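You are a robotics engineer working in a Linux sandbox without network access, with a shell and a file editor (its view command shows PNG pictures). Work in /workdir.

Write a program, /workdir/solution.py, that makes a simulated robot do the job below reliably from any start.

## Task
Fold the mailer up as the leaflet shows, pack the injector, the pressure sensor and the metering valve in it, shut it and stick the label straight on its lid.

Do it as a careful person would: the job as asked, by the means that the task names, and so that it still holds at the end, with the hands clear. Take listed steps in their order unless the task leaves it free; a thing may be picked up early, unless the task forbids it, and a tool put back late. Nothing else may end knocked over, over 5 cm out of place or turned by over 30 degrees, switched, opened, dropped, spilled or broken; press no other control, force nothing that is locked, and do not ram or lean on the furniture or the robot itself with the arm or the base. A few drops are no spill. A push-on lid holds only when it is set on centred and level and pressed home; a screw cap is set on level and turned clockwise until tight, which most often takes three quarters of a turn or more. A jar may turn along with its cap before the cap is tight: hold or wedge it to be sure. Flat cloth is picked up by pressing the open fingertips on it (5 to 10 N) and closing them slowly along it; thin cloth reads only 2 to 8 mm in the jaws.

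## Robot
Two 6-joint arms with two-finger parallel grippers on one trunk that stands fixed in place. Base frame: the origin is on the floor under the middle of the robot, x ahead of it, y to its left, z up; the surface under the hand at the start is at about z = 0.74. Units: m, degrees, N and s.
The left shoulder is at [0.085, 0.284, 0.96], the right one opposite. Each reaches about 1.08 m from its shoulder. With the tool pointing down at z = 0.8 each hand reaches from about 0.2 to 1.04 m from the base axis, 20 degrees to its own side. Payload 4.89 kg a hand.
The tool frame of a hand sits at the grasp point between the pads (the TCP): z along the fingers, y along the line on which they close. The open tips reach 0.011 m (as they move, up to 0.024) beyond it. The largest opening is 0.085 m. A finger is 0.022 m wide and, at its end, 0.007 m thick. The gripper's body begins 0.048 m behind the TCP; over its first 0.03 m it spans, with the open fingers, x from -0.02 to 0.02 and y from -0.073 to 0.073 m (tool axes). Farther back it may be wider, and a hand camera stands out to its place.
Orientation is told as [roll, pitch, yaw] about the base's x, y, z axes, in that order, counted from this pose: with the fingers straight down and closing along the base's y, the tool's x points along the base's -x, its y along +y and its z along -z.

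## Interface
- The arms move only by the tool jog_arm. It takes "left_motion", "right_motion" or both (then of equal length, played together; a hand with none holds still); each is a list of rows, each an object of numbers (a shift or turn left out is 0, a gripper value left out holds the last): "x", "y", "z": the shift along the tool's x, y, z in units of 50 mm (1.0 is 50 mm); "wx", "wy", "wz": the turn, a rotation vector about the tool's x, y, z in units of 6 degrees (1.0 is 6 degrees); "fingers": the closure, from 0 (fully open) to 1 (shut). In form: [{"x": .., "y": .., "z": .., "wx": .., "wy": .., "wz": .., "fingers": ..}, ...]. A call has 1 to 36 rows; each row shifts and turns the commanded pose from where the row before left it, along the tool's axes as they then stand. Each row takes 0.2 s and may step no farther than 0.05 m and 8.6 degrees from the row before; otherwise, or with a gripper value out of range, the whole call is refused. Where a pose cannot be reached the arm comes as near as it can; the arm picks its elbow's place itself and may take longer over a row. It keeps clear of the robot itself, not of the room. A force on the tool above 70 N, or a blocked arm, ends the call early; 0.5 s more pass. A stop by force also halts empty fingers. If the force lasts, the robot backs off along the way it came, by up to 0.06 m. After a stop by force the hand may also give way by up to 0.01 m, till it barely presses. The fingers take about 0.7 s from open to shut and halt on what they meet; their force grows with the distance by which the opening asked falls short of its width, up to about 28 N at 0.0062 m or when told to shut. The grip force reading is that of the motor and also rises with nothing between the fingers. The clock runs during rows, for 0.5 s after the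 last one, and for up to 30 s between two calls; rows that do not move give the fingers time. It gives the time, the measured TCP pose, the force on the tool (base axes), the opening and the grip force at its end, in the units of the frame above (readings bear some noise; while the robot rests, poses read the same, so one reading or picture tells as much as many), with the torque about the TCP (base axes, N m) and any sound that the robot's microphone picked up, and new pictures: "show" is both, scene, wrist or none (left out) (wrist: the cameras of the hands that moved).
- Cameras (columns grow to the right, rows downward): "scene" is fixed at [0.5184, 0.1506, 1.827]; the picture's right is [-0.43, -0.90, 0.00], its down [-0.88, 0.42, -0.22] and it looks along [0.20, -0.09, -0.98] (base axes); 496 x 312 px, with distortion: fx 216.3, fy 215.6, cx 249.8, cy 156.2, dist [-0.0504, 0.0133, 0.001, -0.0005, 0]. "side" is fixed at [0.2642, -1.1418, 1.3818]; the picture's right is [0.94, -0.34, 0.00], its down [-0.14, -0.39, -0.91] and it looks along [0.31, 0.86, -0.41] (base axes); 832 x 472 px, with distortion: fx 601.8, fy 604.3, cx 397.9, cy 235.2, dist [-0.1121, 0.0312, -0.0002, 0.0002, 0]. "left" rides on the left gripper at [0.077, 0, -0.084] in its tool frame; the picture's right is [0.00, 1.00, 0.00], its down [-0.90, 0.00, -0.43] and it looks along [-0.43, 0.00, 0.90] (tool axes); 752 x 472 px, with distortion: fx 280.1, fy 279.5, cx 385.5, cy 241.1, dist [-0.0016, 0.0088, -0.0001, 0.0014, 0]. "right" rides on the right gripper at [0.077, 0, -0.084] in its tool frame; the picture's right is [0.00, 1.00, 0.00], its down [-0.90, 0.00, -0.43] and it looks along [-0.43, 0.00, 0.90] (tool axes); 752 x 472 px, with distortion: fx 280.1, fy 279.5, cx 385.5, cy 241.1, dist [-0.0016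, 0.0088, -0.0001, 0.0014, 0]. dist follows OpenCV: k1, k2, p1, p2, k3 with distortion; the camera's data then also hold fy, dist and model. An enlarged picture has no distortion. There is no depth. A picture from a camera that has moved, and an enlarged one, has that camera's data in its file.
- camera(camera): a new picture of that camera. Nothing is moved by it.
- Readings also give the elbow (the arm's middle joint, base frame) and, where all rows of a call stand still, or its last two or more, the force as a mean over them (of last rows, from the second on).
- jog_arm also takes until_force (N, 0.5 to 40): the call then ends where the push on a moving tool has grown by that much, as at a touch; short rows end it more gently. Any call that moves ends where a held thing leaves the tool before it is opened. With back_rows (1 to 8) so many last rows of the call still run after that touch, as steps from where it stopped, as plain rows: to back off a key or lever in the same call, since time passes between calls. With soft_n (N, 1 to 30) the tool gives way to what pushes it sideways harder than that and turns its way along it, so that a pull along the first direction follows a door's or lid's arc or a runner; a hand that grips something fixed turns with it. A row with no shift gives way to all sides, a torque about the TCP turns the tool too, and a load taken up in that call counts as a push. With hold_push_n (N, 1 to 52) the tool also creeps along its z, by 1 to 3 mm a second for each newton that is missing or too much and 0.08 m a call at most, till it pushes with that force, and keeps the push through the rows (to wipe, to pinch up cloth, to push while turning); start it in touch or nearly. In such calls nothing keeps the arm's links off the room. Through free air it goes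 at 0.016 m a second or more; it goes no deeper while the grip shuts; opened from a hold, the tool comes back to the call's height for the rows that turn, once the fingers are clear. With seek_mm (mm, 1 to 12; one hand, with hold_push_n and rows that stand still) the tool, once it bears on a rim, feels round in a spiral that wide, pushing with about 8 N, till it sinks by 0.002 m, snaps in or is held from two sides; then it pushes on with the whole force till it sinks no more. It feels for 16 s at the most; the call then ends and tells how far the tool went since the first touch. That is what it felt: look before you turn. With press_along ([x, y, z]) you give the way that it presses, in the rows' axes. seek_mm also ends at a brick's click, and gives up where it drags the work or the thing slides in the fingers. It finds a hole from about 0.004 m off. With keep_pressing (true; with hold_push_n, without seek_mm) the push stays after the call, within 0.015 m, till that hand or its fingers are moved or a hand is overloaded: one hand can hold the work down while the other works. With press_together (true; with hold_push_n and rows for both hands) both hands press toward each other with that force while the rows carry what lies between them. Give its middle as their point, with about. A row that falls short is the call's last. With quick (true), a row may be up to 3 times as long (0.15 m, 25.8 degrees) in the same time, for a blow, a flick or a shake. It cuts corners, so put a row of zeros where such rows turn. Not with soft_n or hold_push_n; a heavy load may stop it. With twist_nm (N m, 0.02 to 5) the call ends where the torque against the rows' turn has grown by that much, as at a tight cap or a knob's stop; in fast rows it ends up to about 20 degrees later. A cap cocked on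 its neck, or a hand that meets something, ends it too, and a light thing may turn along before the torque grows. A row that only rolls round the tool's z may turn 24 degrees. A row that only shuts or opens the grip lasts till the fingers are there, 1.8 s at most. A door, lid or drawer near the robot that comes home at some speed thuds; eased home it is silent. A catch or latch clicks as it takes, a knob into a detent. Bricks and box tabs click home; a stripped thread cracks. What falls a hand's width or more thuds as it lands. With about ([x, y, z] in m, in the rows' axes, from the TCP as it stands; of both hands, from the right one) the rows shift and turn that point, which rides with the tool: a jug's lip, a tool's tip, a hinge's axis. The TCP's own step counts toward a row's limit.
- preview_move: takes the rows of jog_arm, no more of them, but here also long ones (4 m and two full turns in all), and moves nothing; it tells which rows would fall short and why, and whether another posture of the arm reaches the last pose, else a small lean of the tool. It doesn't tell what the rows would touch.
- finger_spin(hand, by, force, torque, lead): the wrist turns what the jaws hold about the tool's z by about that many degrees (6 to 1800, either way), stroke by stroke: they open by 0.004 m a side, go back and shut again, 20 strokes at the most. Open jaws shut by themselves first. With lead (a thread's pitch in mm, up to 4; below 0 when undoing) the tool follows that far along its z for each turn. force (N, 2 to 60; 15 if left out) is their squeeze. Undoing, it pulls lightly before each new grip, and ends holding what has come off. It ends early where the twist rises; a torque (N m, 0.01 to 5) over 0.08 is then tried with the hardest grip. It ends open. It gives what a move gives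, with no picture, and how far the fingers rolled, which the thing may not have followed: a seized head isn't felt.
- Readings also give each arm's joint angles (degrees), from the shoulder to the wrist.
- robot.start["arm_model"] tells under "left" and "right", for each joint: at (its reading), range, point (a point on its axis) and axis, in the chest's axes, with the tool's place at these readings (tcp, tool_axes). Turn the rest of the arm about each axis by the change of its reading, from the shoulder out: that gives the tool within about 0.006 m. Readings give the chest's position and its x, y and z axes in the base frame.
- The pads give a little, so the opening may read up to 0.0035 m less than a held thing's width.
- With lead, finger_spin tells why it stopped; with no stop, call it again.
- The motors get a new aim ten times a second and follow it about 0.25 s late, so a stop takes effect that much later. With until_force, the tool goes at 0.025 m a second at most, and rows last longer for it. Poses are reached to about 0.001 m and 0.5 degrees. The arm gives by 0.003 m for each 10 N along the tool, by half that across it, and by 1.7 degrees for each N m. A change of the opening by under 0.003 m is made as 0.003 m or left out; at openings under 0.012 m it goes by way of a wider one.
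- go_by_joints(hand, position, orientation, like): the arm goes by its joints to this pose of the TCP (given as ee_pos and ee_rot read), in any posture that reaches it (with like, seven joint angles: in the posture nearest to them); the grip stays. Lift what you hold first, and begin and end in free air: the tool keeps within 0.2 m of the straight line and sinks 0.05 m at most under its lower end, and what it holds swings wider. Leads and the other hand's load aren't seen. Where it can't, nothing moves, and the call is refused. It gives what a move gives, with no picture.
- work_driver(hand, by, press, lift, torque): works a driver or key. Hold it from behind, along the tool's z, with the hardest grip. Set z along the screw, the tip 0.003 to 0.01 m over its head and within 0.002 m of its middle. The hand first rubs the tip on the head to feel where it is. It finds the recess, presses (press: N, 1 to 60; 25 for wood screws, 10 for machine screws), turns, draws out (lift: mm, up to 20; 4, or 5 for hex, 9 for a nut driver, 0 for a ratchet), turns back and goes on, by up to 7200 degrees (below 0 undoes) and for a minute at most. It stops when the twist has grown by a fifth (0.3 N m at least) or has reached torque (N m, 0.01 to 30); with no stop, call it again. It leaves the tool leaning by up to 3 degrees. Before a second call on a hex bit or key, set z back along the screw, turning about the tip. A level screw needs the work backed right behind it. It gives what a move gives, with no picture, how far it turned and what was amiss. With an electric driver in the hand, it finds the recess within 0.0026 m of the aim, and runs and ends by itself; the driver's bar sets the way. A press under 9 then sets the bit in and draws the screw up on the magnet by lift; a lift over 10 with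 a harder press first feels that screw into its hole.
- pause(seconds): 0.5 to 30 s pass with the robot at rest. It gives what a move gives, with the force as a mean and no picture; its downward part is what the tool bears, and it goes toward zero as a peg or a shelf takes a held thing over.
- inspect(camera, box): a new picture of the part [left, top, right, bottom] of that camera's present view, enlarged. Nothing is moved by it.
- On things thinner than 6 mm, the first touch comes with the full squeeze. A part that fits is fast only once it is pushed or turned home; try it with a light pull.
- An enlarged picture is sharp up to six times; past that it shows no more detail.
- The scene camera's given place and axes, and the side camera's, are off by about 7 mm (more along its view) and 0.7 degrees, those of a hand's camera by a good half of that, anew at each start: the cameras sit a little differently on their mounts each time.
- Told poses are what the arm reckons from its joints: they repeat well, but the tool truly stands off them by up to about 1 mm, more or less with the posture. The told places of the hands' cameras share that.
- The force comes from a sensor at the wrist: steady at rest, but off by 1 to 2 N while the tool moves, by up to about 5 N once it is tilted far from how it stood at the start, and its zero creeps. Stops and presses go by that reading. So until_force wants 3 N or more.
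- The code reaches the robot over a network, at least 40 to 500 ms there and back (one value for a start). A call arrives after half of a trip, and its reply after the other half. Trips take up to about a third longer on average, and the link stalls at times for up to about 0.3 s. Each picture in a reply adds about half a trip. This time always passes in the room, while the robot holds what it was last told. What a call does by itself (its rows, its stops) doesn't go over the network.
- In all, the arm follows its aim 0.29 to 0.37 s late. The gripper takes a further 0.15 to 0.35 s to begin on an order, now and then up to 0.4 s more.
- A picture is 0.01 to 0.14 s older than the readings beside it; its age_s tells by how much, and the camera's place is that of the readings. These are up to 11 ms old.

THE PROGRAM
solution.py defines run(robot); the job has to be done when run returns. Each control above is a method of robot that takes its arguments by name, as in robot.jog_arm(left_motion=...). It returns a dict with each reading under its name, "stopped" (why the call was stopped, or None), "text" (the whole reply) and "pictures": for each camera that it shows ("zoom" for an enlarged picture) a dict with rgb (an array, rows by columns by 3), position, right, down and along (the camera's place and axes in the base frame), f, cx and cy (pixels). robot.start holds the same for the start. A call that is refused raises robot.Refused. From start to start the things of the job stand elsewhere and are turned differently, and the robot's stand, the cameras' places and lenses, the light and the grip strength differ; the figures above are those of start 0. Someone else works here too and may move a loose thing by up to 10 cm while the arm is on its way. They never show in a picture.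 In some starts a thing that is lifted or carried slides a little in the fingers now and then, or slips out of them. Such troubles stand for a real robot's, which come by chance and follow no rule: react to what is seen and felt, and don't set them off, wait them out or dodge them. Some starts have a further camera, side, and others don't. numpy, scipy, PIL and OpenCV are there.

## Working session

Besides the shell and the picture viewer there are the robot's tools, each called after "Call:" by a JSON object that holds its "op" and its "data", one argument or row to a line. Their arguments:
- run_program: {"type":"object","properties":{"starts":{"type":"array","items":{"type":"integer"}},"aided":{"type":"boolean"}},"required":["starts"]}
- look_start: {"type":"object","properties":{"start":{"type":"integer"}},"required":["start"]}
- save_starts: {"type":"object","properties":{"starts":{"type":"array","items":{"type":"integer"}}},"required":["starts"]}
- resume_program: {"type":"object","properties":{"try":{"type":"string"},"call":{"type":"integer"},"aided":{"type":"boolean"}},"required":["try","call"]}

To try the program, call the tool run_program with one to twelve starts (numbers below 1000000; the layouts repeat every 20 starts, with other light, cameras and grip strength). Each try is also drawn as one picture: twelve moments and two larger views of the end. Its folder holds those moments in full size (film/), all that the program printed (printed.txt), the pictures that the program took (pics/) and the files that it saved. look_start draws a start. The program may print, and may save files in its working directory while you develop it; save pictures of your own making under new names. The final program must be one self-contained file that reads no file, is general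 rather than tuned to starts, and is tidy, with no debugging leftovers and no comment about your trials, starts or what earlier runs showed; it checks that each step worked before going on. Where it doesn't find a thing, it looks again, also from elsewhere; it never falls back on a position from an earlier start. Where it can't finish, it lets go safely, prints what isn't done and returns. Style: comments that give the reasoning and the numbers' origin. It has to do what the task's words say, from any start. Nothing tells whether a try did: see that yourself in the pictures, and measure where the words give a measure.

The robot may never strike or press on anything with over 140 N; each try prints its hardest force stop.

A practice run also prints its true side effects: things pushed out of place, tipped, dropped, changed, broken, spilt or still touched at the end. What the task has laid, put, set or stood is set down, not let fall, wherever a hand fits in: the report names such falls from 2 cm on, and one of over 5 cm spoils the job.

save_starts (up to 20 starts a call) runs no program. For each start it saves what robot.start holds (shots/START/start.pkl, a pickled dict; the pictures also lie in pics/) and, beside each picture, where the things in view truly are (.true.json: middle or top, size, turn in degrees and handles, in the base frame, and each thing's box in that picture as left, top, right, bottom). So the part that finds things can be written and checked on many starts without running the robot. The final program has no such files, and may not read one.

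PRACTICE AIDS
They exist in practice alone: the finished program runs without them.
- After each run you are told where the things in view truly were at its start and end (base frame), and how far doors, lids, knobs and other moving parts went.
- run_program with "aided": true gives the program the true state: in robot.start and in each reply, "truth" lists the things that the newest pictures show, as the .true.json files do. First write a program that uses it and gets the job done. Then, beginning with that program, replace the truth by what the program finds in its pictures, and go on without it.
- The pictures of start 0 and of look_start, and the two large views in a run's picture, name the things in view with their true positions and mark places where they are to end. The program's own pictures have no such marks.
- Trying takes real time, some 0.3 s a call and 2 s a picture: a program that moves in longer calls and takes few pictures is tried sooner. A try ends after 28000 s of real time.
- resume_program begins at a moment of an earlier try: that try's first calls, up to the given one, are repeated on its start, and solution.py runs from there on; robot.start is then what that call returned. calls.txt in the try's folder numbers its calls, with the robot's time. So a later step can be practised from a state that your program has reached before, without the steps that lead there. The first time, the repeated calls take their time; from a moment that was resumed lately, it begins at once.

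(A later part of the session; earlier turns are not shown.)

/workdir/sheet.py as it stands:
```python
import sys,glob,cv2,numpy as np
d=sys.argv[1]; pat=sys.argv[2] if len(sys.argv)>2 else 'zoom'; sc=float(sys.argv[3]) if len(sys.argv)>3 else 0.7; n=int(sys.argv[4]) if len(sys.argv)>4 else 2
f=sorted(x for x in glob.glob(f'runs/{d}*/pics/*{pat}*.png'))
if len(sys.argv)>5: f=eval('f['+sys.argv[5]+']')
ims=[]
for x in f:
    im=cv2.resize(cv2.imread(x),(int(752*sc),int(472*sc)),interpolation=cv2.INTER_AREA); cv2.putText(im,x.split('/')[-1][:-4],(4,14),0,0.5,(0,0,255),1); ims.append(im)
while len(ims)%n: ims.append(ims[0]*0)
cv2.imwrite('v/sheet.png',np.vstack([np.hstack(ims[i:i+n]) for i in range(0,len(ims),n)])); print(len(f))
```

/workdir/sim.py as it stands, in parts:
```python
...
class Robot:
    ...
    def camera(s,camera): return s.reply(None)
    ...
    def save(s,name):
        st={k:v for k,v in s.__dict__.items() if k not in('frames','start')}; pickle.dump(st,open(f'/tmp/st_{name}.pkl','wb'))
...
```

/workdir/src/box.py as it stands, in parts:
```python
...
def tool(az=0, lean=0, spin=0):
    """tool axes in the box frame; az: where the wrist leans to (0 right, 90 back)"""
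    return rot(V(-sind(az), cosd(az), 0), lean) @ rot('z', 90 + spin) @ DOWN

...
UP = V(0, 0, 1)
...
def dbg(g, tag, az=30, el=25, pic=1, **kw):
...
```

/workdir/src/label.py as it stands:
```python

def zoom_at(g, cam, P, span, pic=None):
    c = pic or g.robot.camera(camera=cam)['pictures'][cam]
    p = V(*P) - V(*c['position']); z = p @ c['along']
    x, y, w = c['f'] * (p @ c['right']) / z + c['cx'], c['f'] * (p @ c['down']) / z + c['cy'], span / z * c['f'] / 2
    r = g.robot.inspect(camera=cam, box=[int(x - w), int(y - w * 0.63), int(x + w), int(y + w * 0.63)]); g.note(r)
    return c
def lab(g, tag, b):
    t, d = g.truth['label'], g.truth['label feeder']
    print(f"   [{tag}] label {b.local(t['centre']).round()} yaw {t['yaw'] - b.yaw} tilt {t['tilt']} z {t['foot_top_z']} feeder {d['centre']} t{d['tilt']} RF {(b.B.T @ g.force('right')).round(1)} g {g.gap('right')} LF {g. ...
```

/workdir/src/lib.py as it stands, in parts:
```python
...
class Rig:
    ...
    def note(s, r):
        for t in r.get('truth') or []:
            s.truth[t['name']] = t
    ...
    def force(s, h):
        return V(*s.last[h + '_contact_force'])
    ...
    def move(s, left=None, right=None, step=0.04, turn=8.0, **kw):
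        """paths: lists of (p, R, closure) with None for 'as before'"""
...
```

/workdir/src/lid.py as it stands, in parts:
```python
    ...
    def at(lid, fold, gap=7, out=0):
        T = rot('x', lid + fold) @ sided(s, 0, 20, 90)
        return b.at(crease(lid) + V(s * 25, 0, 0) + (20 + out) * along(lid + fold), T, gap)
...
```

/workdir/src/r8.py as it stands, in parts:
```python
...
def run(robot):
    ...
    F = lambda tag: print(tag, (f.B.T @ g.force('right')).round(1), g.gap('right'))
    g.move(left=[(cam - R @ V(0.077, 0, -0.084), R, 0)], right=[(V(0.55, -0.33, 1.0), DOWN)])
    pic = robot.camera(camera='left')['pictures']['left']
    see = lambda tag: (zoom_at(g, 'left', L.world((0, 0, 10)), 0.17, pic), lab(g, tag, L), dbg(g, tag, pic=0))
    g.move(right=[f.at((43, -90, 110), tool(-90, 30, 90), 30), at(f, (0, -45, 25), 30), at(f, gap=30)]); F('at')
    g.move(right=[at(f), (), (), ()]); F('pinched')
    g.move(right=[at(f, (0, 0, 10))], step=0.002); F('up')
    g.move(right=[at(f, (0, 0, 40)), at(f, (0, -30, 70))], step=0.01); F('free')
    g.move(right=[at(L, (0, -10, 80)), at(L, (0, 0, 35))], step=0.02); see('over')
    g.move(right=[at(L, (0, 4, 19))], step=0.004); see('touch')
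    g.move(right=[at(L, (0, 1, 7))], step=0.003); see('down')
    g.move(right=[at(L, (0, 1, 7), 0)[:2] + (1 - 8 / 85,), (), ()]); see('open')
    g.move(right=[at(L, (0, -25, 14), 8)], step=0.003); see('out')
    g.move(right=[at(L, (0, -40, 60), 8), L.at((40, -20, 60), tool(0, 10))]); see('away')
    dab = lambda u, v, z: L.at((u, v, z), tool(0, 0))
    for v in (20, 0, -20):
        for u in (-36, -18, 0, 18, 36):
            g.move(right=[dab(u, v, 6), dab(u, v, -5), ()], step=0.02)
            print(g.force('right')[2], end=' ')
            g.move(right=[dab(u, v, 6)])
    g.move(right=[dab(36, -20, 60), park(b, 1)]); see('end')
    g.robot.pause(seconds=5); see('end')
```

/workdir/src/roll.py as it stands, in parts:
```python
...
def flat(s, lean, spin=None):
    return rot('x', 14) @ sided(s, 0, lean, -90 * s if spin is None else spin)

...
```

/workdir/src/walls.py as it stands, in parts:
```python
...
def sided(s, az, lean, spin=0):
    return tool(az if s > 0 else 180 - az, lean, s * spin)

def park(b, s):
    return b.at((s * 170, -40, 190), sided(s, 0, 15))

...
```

Call:
{"op": "resume_program", "data": {
  "try": "039_start14",
  "call": 183,
  "aided": true
}}

```text
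start 14: the program ran to its end; ended at 504 s after 53 calls; force stops 0; side effects: wp label is still touched; wp box lid is still touched; picture: runs/048_start14/film.png
truly, at the start (base frame, m): mailer middle [0.715, -0.007, 0.741], turned -85.0 degrees; injector middle [0.649, 0.325, 0.75], turned -84.0 degrees; mailer inside top [0.719, -0.007, 0.743], turned -85.0 degrees; pressure sensor middle [0.802, 0.307, 0.752], turned -74.0 degrees; metering valve middle [0.89, 0.216, 0.751], turned -115.0 degrees; label middle [0.722, -0.403, 0.816], turned -114.0 degrees; mailer right front ear middle [0.651, -0.134, 0.741], turned to -0.0 degrees (shut 90.0, open 0.0); mailer right inner wall middle [0.73, -0.195, 0.741], turned to 0.0 degrees (shut 90.0, open 0.0); mailer right wall top middle [0.728, -0.167, 0.741], turned to 0.0 degrees (shut 90.0, open 0.0); mailer right outer wall middle [0.725, -0.137, 0.741], turned to -0.0 degrees (shut 90.0, open 0.0); mailer front wall middle [0.64, -0.013, 0.741], turned to 0.0 degrees (shut 90.0, open 0.0); mailer right back ear middle [0.798, -0.122, 0.741], turned to 0.0 degrees (shut 90.0, open 0.0); label feeder middle [0.77, -0.424, 0.777], turned -114.0 degrees; mailer left inner wall middle [0.7, 0.181, 0.741], turned to 0.0 degrees (shut 90.0, open 0.0); mailer left wall top middle [0.702, 0.152, 0.741], turned to -0.0 degrees (shut 90.0, open 0.0); mailer left outer wall middle [0.704, 0.122, 0.741], turned to -0.0 degrees (shut 90.0, open 0.0)
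truly, at the end (base frame, m): mailer middle [0.599, -0.213, 0.857], turned -93.0 degrees; injector middle [0.649, 0.325, 0.75], turned -84.0 degrees; mailer inside top [0.603, -0.214, 0.858], turned -93.0 degrees; pressure sensor middle [0.802, 0.307, 0.752], turned -74.0 degrees; metering valve middle [0.858, 0.141, 0.758], turned -99.0 degrees; label middle [0.638, -0.211, 0.929], turned 176.0 degrees; mailer left wall top middle [0.603, -0.159, 0.957], turned to 93.5 degrees (shut 90.0, open 0.0); mailer left lid wing middle [0.603, -0.155, 0.934], turned to 93.2 degrees (shut 90.0, open 0.0); mailer left inner wall middle [0.603, -0.148, 0.933], turned to 85.7 degrees (shut 90.0, open 0.0); mailer lid middle [0.599, -0.241, 0.9], turned to 91.2 degrees (shut 90.0, open 0.0); mailer left outer wall middle [0.603, -0.142, 0.937], turned to 89.5 degrees (shut 90.0, open 0.0); mailer left front ear middle [0.575, -0.143, 0.934], turned to 89.4 degrees (shut 90.0, open 0.0); mailer tuck flap middle [0.553, -0.226, 0.879], turned to 88.3 degrees (shut 90.0, open 0.0); mailer front wall middle [0.55, -0.226, 0.88], turned to 89.3 degrees (shut 90.0, open 0.0); mailer back wall middle [0.647, -0.23, 0.879], turned to 91.2 degrees (shut 90.0, open 0.0); mailer right wall top middle [0.595, -0.326, 0.846], turned to 93.8 degrees (shut 90.0, open 0.0)
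truly, parts that move: mailer right front ear turns from 90 (shut) to 0 (open) degrees: -0 at the start, -0 to 89.4 on the way, 89.4 at the end; mailer right inner wall turns from 90 (shut) to 0 (open) degrees: 0 at the start, 0 to 85.4 on the way, 85.4 at the end; mailer right wall top turns from 90 (shut) to 0 (open) degrees: 0 at the start, 0 to 93.9 on the way, 93.8 at the end; mailer right outer wall turns from 90 (shut) to 0 (open) degrees: -0 at the start, -0 to 89.5 on the way, 89.5 at the end; mailer front wall turns from 90 (shut) to 0 (open) degrees: 0 at the start, 0 to 89.3 on the way, 89.3 at the end; mailer right back ear turns from 90 (shut) to 0 (open) degrees: 0 at the start, 0 to 0 on the way, 0 at the end; mailer left inner wall turns from 90 (shut) to 0 (open) degrees: 0 at the start, 0 to 85.7 on the way, 85.7 at the end; mailer left wall top turns from 90 (shut) to 0 (open) degrees: -0 at the start, -0 to 93.5 on the way, 93.5 at the end
 [-0.9 -0.1  1.3] 0.0004
up [-0.8  0.1  0.8] 0.0004
free [-0.9 -0.4  0.9] 0.0004
   [over] label [ 0. -4. 27.] yaw 5.0 tilt 31 z [0.803, 0.841] feeder [0.77, -0.424, 0.777] t0 RF [-0.3  0.5  1.5] g 0.0004 LF [0.4, -1.9, 1.5]
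[over] t=442 rwt=94 rlw=93 lid=92 riw=85 row=90 lwt=94 fw=89 tf=88 llw=93 low=90 liw=86 (0.649 -0.032 -94.0 t0) L F[0, -2, 2] e0 g85 R F[0, 0, 2] e2 g0
   [touch] label [-0.  2. 15.] yaw 2.0 tilt 27 z [0.795, 0.824] feeder [0.77, -0.424, 0.777] t0 RF [-1.   0.4  2. ] g 0.0004 LF [0.0, -2.0, 1.4]
[touch] t=444 rwt=94 rlw=93 rfe=89 riw=85 lid=92 row=90 fw=89 tf=88 lwt=94 llw=93 low=90 (0.649 -0.032 -94.0 t0) L F[0, -2, 1] e0 g85 R F[0, 1, 2] e2 g0
   [down] label [-0.  1.  9.] yaw 1.0 tilt 12 z [0.795, 0.812] feeder [0.77, -0.424, 0.777] t0 RF [-0.8  0.4  2.5] g 0.0004 LF [0.0, -1.8, 1.7]
[down] t=446 rwt=94 rfe=89 rlw=93 riw=85 row=90 lid=91 fw=89 tf=88 lwt=94 bw=91 llw=93 (0.649 -0.032 -94.0 t0) L F[0, -2, 2] e1 g85 R F[0, 1, 2] e2 g0
   [open] label [0. 0. 7.] yaw 1.0 tilt 7 z [0.795, 0.808] feeder [0.77, -0.424, 0.777] t0 RF [-0.8  1.   2.1] g 0.0079 LF [0.3, -2.1, 1.5]
[open] t=448 rwt=94 rfe=89 rlw=93 riw=85 row=90 lid=92 fw=89 tf=88 lwt=94 bw=91 llw=93 (0.649 -0.032 -94.0 t0) L F[0, -2, 2] e1 g85 R F[1, 1, 2] e2 g8
   [out] label [ -0. -27.  10.] yaw 1.0 tilt 17 z [0.794, 0.814] feeder [0.77, -0.424, 0.777] t0 RF [-0.7  1.5  1.5] g 0.0079 LF [0.3, -2.0, 1.4]
[out] t=451 rwt=94 fw=89 tf=88 rlw=93 riw=85 row=90 lid=91 lwt=94 llw=93 low=90 liw=86 (0.649 -0.032 -94.0 t0) L F[0, -2, 1] e1 g85 R F[2, 1, 2] e1 g8
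   [away] label [38. 20. 42.] yaw 269.0 tilt 99 z [0.805, 0.87] feeder [0.77, -0.424, 0.777] t0 RF [-0.1 -0.3 -0.2] g 0.0004 LF [0.2, -1.8, 1.2]
[away] t=456 lwt=94 rwt=94 lid=91 rlw=93 llw=93 low=90 riw=85 liw=86 row=90 fw=89 tf=88 (0.649 -0.032 -94.0 t0) L F[0, -2, 1] e0 g85 R F[0, 0, 0] e2 g0
17.8 8.6 7.8 8.1 9.5 7.6 6.6 8.1 5.9 7.8 6.1 6.2 6.6 6.6 7.6    [end] label [159.   1. 134.] yaw 270.0 tilt 37 z [0.906, 0.95] feeder [0.77, -0.424, 0.777] t0 RF [ 0.2 -0.1 -0.7] g 0.0004 LF [0.1, -1.8, 1.6]
[end] t=498 lwt=94 llw=93 liw=86 low=90 lid=91 tf=88 fw=89 bw=91 rlw=92 rwt=94 (0.599 -0.209 -93.0 t37) L F[0, -2, 2] e0 g85 R F[0, 0, -1] e2 g0
   [end] label [159.   2. 135.] yaw 270.0 tilt 34 z [0.907, 0.95] feeder [0.77, -0.424, 0.777] t0 RF [ 0.2 -0.1 -0.7] g 0.0004 LF [0.1, -1.8, 1.6]
[end] t=498 lwt=94 llw=93 liw=86 low=90 lid=91 tf=88 fw=89 bw=91 rlw=92 rwt=94 (0.599 -0.209 -93.0 t37) L F[0, -2, 2] e0 g85 R F[0, 0, -1] e2 g0
```

```bash
cd /workdir && python3 sheet.py 048 zoom 0.8 2 && python3 -c "
from PIL import Image
im=Image.open('/workdir/v/sheet.png').rotate(180); im.save('/workdir/v/sheet.png')"
```

```text
8
```

View /workdir/v/sheet.png

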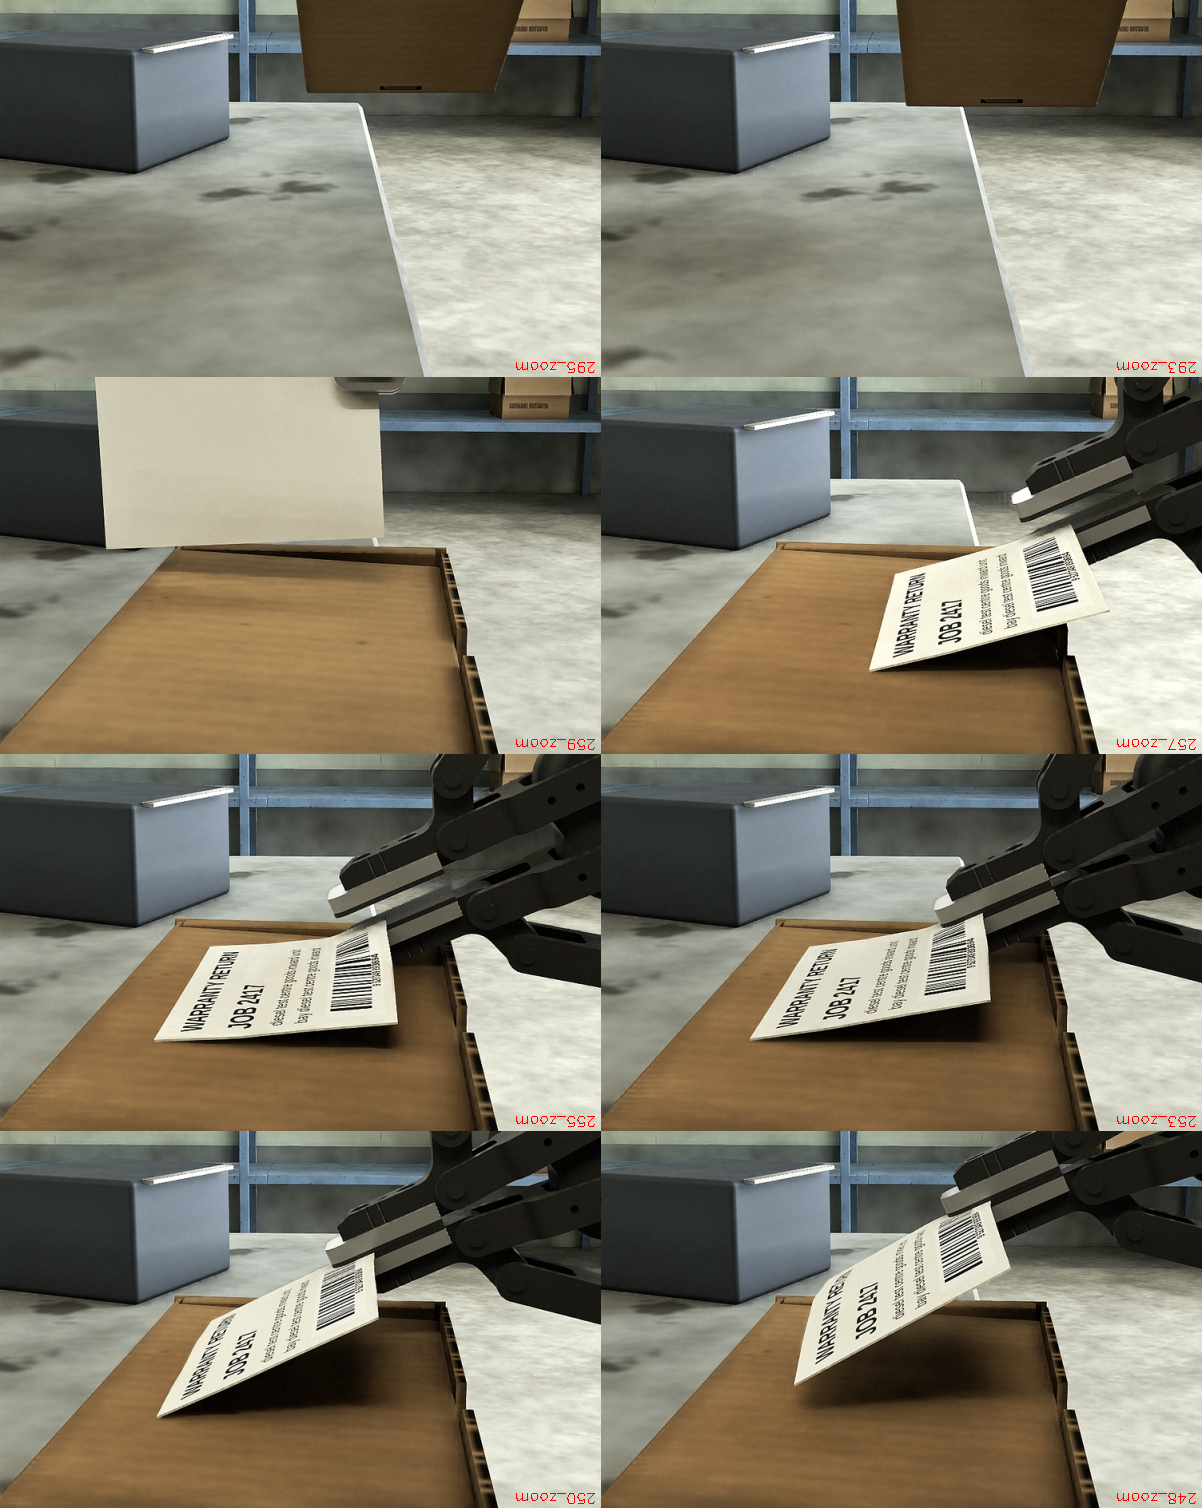

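```bash
cd /workdir
python3 - <<'EOF'
s=open('/workdir/src/r8.py').read()
a=s.index("    g.move(right=[at(L, (0, -10, 80))")
s=s[:a]+'''    g.move(right=[at(L, (0, -10, 80)), at(L, (0, 0, 35))], step=0.02)
    g.move(right=[at(L, (0, 4, 19)), at(L, (0, 1, 7))], step=0.004); see('down')
    TL = sided(-1, 0, 12, 90)
    dab = lambda u, v, z: L.at((u, v, z), TL, on=UP)
    def see(tag):
        g.note(robot.camera(camera='left')); lab(g, tag, L); dbg(g, tag, pic=0)
    g.move(left=[L.at((-90, 0, 110), sided(-1, 0, 25)), dab(-50, 8, 70), dab(-9, 8, 30), dab(-9, 8, 4)])
    g.move(left=[dab(-9, 8, -8), ()], step=0.003); see('pressed')
    g.move(right=[at(L, (0, 1, 7), 0)[:2] + (1 - 8 / 85,), (), ()]); see('open')
    for k in range(1, 9):
        g.move(right=[at(L, (0, 1 - 1.5 * k, 7), 0)[:2], ()]); print(k, (L.B.T @ g.force('right')).round(1), g.force('left'))
    see('out')
    g.move(right=[at(L, (0, -25, 12), 8)], step=0.003); see('out')
    g.move(right=[at(L, (0, -50, 60), 8), park(b, 1)]); see('away')
    g.move(left=[dab(-9, 8, 8)])
    for v in (20, 0, -20):
        for u in (-34, -11, 11, 34):
            g.move(left=[dab(u, v, 10), dab(u, v, -4), ()], step=0.02)
            print(g.force('left')[2], end=' ')
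            g.move(left=[dab(u, v, 10)])
    g.move(left=[dab(34, -20, 60), L.at((20, 0, 130), tool())]); see('end')
'''
open('/workdir/src/r8.py','w').write(s)
EOF
python3 mk.py src/box.py src/walls.py src/roll.py src/lid.py src/label.py src/r8.py
```

```text
(no output)
```

Call:
{"op": "resume_program", "data": {
  "try": "039_start14",
  "call": 183,
  "aided": true
}}

```text
start 14: the program ran to its end; ended at 510 s after 55 calls; force stops 0; side effects: none; picture: runs/049_start14/film.png
truly, at the start (base frame, m): mailer middle [0.715, -0.007, 0.741], turned -85.0 degrees; injector middle [0.649, 0.325, 0.75], turned -84.0 degrees; mailer inside top [0.719, -0.007, 0.743], turned -85.0 degrees; pressure sensor middle [0.802, 0.307, 0.752], turned -74.0 degrees; metering valve middle [0.89, 0.216, 0.751], turned -115.0 degrees; label middle [0.722, -0.403, 0.816], turned -114.0 degrees; mailer right front ear middle [0.651, -0.134, 0.741], turned to -0.0 degrees (shut 90.0, open 0.0); mailer right inner wall middle [0.73, -0.195, 0.741], turned to 0.0 degrees (shut 90.0, open 0.0); mailer right wall top middle [0.728, -0.167, 0.741], turned to 0.0 degrees (shut 90.0, open 0.0); mailer right outer wall middle [0.725, -0.137, 0.741], turned to -0.0 degrees (shut 90.0, open 0.0); mailer front wall middle [0.64, -0.013, 0.741], turned to 0.0 degrees (shut 90.0, open 0.0); mailer right back ear middle [0.798, -0.122, 0.741], turned to 0.0 degrees (shut 90.0, open 0.0); label feeder middle [0.77, -0.424, 0.777], turned -114.0 degrees; mailer left inner wall middle [0.7, 0.181, 0.741], turned to 0.0 degrees (shut 90.0, open 0.0); mailer left wall top middle [0.702, 0.152, 0.741], turned to -0.0 degrees (shut 90.0, open 0.0); mailer left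 outer wall middle [0.704, 0.122, 0.741], turned to -0.0 degrees (shut 90.0, open 0.0)
truly, at the end (base frame, m): injector middle [0.649, 0.325, 0.75], turned -84.0 degrees; pressure sensor middle [0.802, 0.307, 0.752], turned -74.0 degrees; metering valve middle [0.858, 0.141, 0.758], turned -99.0 degrees; label middle [0.65, -0.055, 0.794], turned -93.0 degrees; mailer lid middle [0.652, -0.035, 0.792], turned to 91.5 degrees (shut 90.0, open 0.0); mailer right wall top middle [0.645, -0.135, 0.794], turned to 93.9 degrees (shut 90.0, open 0.0); mailer right lid wing middle [0.646, -0.126, 0.773], turned to 92.8 degrees (shut 90.0, open 0.0); mailer right inner wall middle [0.645, -0.131, 0.768], turned to 85.3 degrees (shut 90.0, open 0.0); mailer front wall middle [0.602, -0.032, 0.768], turned to 89.2 degrees (shut 90.0, open 0.0); mailer tuck flap middle [0.605, -0.032, 0.767], turned to 88.0 degrees (shut 90.0, open 0.0); mailer back wall middle [0.7, -0.038, 0.768], turned to 91.3 degrees (shut 90.0, open 0.0); mailer right outer wall middle [0.645, -0.138, 0.768], turned to 89.5 degrees (shut 90.0, open 0.0); mailer right front ear middle [0.617, -0.133, 0.767], turned to 89.4 degrees (shut 90.0, open 0.0); mailer left wall top middle [0.658, 0.065, 0.794], turned to 93.5 degrees (shut 90.0, open 0.0); mailer left lid wing middle [0.659, 0.056, 0.773], turned to 93.2 degrees (shut 90.0, open 0.0); mailer left inner wall middle [0.658, 0.061, 0.768], turned to 85.7 degrees (shut 90.0, open 0.0)
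truly, parts that move: mailer right front ear turns from 90 (shut) to 0 (open) degrees: -0 at the start, -0 to 89.4 on the way, 89.4 at the end; mailer right inner wall turns from 90 (shut) to 0 (open) degrees: 0 at the start, 0 to 85.3 on the way, 85.3 at the end; mailer right wall top turns from 90 (shut) to 0 (open) degrees: 0 at the start, 0 to 93.9 on the way, 93.9 at the end; mailer right outer wall turns from 90 (shut) to 0 (open) degrees: -0 at the start, -0 to 89.5 on the way, 89.5 at the end; mailer front wall turns from 90 (shut) to 0 (open) degrees: 0 at the start, 0 to 89.3 on the way, 89.2 at the end; mailer right back ear turns from 90 (shut) to 0 (open) degrees: 0 at the start, 0 to 0 on the way, 0 at the end; mailer left inner wall turns from 90 (shut) to 0 (open) degrees: 0 at the start, 0 to 85.7 on the way, 85.7 at the end; mailer left wall top turns from 90 (shut) to 0 (open) degrees: -0 at the start, -0 to 93.5 on the way, 93.5 at the end
at [-0.7  0.1  1.2] 0.0301
pinched [-0.9 -0.1  1.3] 0.0004
up [-0.8  0.1  0.8] 0.0004
free [-0.9 -0.4  0.9] 0.0004
   [down] label [-0.  1.  9.] yaw 1.0 tilt 12 z [0.795, 0.811] feeder [0.77, -0.424, 0.777] t0 RF [-1.2  0.6  2.4] g 0.0004 LF [0.5, -2.1, 1.2]
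[down] t=445 rwt=94 rlw=93 riw=85 row=90 lid=91 fw=89 tf=88 lwt=94 bw=91 llw=93 low=90 (0.649 -0.032 -94.0 t0) L F[0, -2, 1] e1 g85 R F[1, 1, 2] e2 g0
   [pressed] label [-0.  1.  9.] yaw 1.0 tilt 15 z [0.794, 0.811] feeder [0.77, -0.424, 0.777] t0 RF [-1.4  0.6 -0.5] g 0.0004 LF [-3.1, 0.8, 14.7]
[pressed] t=453 lid=92 rwt=94 rfe=89 rlw=93 bw=91 riw=85 row=90 tf=88 fw=89 llw=93 lwt=94 (0.650 -0.033 -94.0 t0) L F[-3, 1, 15] e8 g0 R F[1, 1, 0] e2 g0
   [open] label [0. 0. 8.] yaw 0.0 tilt 14 z [0.792, 0.811] feeder [0.77, -0.424, 0.777] t0 RF [-0.6  1.1  1.8] g 0.0079 LF [-3.2, 0.5, 14.3]
[open] t=455 lid=92 rwt=94 rfe=89 rlw=93 bw=91 riw=85 row=90 tf=88 fw=89 lwt=94 liw=86 low=90  L F[-3, 0, 14] e7 g0 R F[1, 0, 2] e2 g8
1 [-0.8  1.4  1.5] [-2.8  0.5 14.1]
2 [-0.4  1.1  2.2] [-2.6  0.5 14.2]
3 [-0.6  1.3  1.9] [-2.7  0.5 14.1]
4 [-0.7  0.6  1.8] [-2.5  0.4 14.4]
5 [-0.8  1.3  1.4] [-2.6  0.5 14.2]
6 [-0.3  1.2  1.7] [-2.8  0.2 13.9]
7 [-0.7  1.   1.6] [-2.4  0.3 14. ]
8 [-0.5  0.4  1.8] [-2.4  0.3 14.1]
   [out] label [0. 0. 6.] yaw 0.0 tilt 13 z [0.792, 0.808] feeder [0.77, -0.424, 0.777] t0 RF [-0.5  0.4  1.8] g 0.0079 LF [-2.4, 0.3, 14.1]
[out] t=465 lid=92 rfe=89 rwt=94 bw=91 rlw=93 tf=88 fw=89 riw=85 row=90 lwt=94 liw=86 low=90  L F[-2, 0, 14] e7 g0 R F[0, 0, 2] e3 g8
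   [out] label [0. 0. 5.] yaw 0.0 tilt 12 z [0.792, 0.807] feeder [0.77, -0.424, 0.777] t0 RF [-1.   0.9  1.5] g 0.0079 LF [-2.4, 0.2, 13.9]
[out] t=468 lid=92 bw=91 tf=88 rfe=89 fw=89 rwt=94 rlw=93 riw=85 row=90 lwt=94 liw=86 low=90  L F[-2, 0, 14] e7 g0 R F[1, 1, 2] e3 g8
   [away] label [0. 0. 5.] yaw 0.0 tilt 12 z [0.792, 0.807] feeder [0.77, -0.424, 0.777] t0 RF [-0.4 -0.4 -0.3] g 0.0 LF [-2.2, 0.5, 13.6]
[away] t=472 lid=92 bw=91 tf=88 fw=89 rlw=93 rwt=94 riw=85 lwt=94 row=90 rfe=89 liw=86 low=90  L F[-2, 0, 14] e7 g0 R F[0, 0, 0] e3 g0
7.8 8.0 8.8 8.7 6.4 6.5 7.2 7.3 4.2 5.2 5.8 5.6    [end] label [ 3.  3. -0.] yaw 1.0 tilt 3 z [0.792, 0.796] feeder [0.77, -0.424, 0.777] t0 RF [ 0.4 -0.1 -0.5] g 0.0 LF [0.5, -0.1, -0.5]
[end] t=510 lid=92 rwt=94 rlw=93 riw=85 fw=89 tf=88 bw=91 row=90 rfe=89 lwt=94 liw=86 low=90  L F[0, 0, 0] e1 g0 R F[0, 0, 0] e2 g0
```

```bash
cd /workdir && python3 sheet.py 049 left 0.7 3
```

```text
8
```

View /workdir/v/sheet.png

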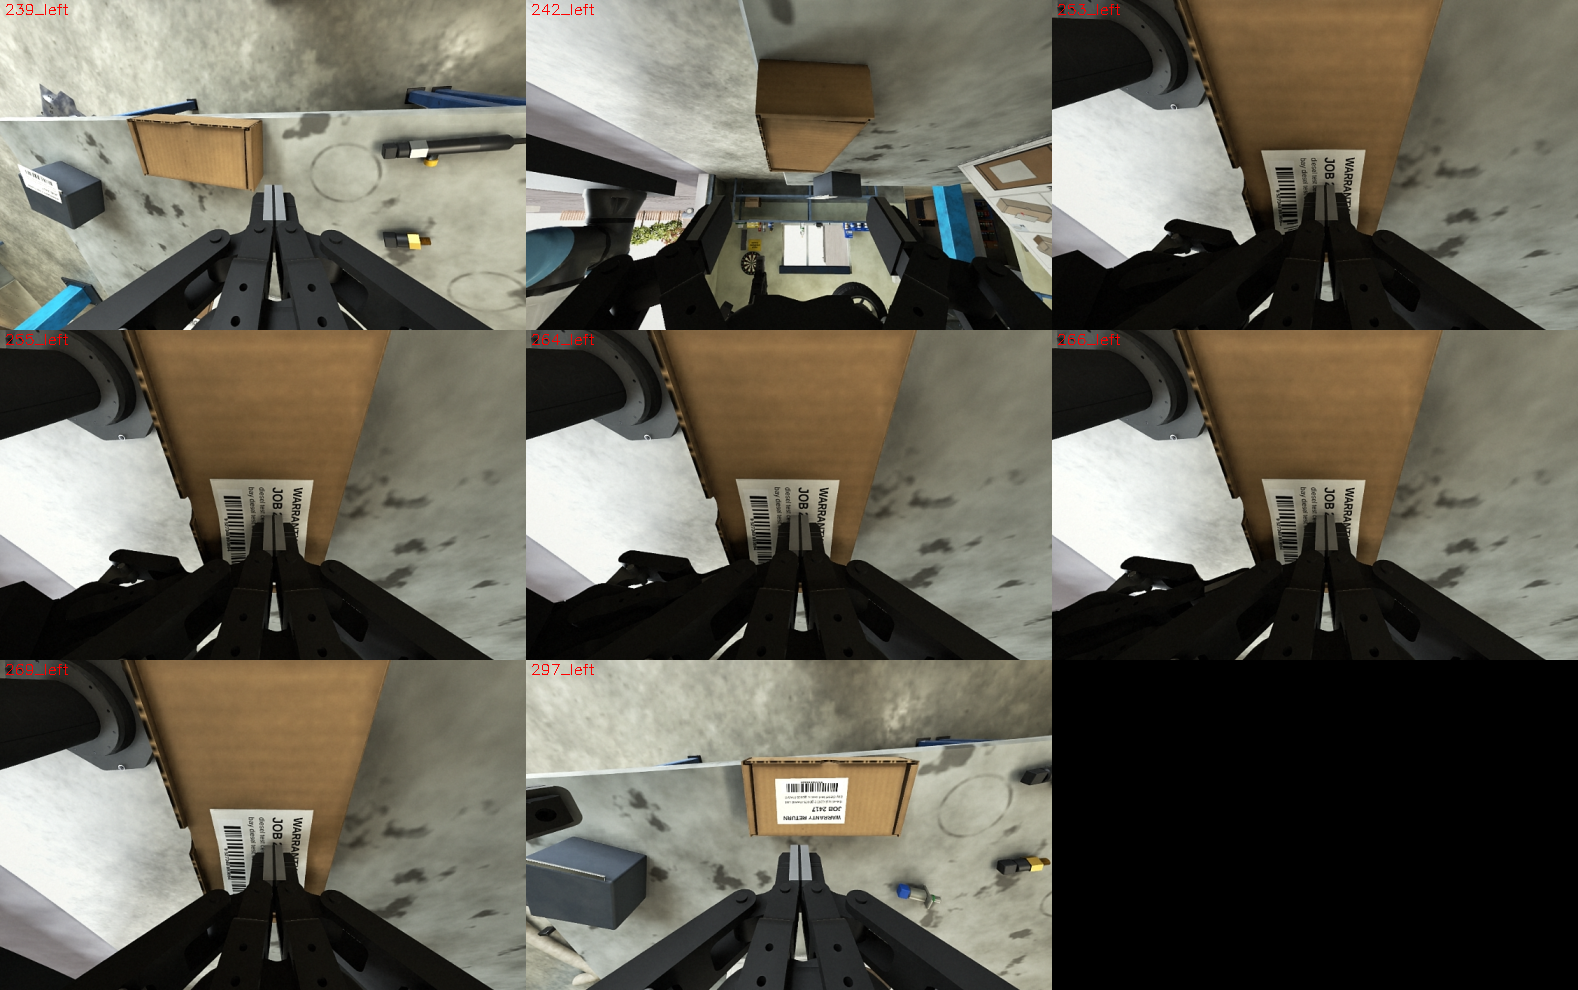

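```bash
cd /workdir && cp src/r8.py src/r8_label_ok.py
for d in runs/046_* runs/049_* runs/048_*; do echo $d $(stat -c '%y' $d/printed.txt | cut -c12-19) $(stat -c '%w' $d | cut -c12-19); done; nproc; free -g | head -2; tail -5 runs/049_start14/calls.txt | cut -c1-200; cat dev.py; cat sim.py | wc -l
```

```text
runs/046_start0 18:29:08 18:27:18
runs/046_start1 18:29:03 18:27:23
runs/046_start12 18:29:08 18:27:22
runs/046_start9 18:29:08 18:27:24
runs/049_start14 18:43:44 18:40:29
runs/048_start14 18:36:49 18:32:06
2
               total        used        free      shared  buff/cache   available
Mem:               3           0           3           0           0           3
234 503.7 s jog_arm
235 505.4 s jog_arm
236 506.5 s jog_arm
237 510.1 s jog_arm
238 510.3 s camera
import json, numpy as np, cv2, math
def load(path):
    d=json.load(open(path.replace('.png','.json')))
    for k in ('position','right','down','along'): d[k]=np.array(d[k],float)
    d['rgb']=cv2.imread(path)[:,:,::-1].copy()
    return d
def project(c,P):
    P=np.asarray(P,float)-c['position']
    z=P@c['along']; x=P@c['right']/z; y=P@c['down']/z
    if c.get('dist') is not None:
        k1,k2,p1,p2,k3=c['dist']; r2=x*x+y*y; k=1+k1*r2+k2*r2*r2+k3*r2**3
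        x,y=x*k+2*p1*x*y+p2*(r2+2*x*x), y*k+p1*(r2+2*y*y)+2*p2*x*y
    return np.stack([c['f']*x+c['cx'], c.get('fy',c['f'])*y+c['cy']],-1)
def ortho(c,o,yaw,u0,u1,v0,v1,res,z):
    a=math.radians(yaw); U=np.array([math.cos(a),math.sin(a),0]); Vv=np.array([-math.sin(a),math.cos(a),0])
    u=np.arange(u0,u1,res); v=np.arange(v1,v0,-res)
    P=np.array([o[0],o[1],z])+u[None,:,None]*U+v[:,None,None]*Vv
    m=project(c,P).astype(np.float32)
    return cv2.remap(c['rgb'],m[...,0],m[...,1],cv2.INTER_LINEAR)
216
```

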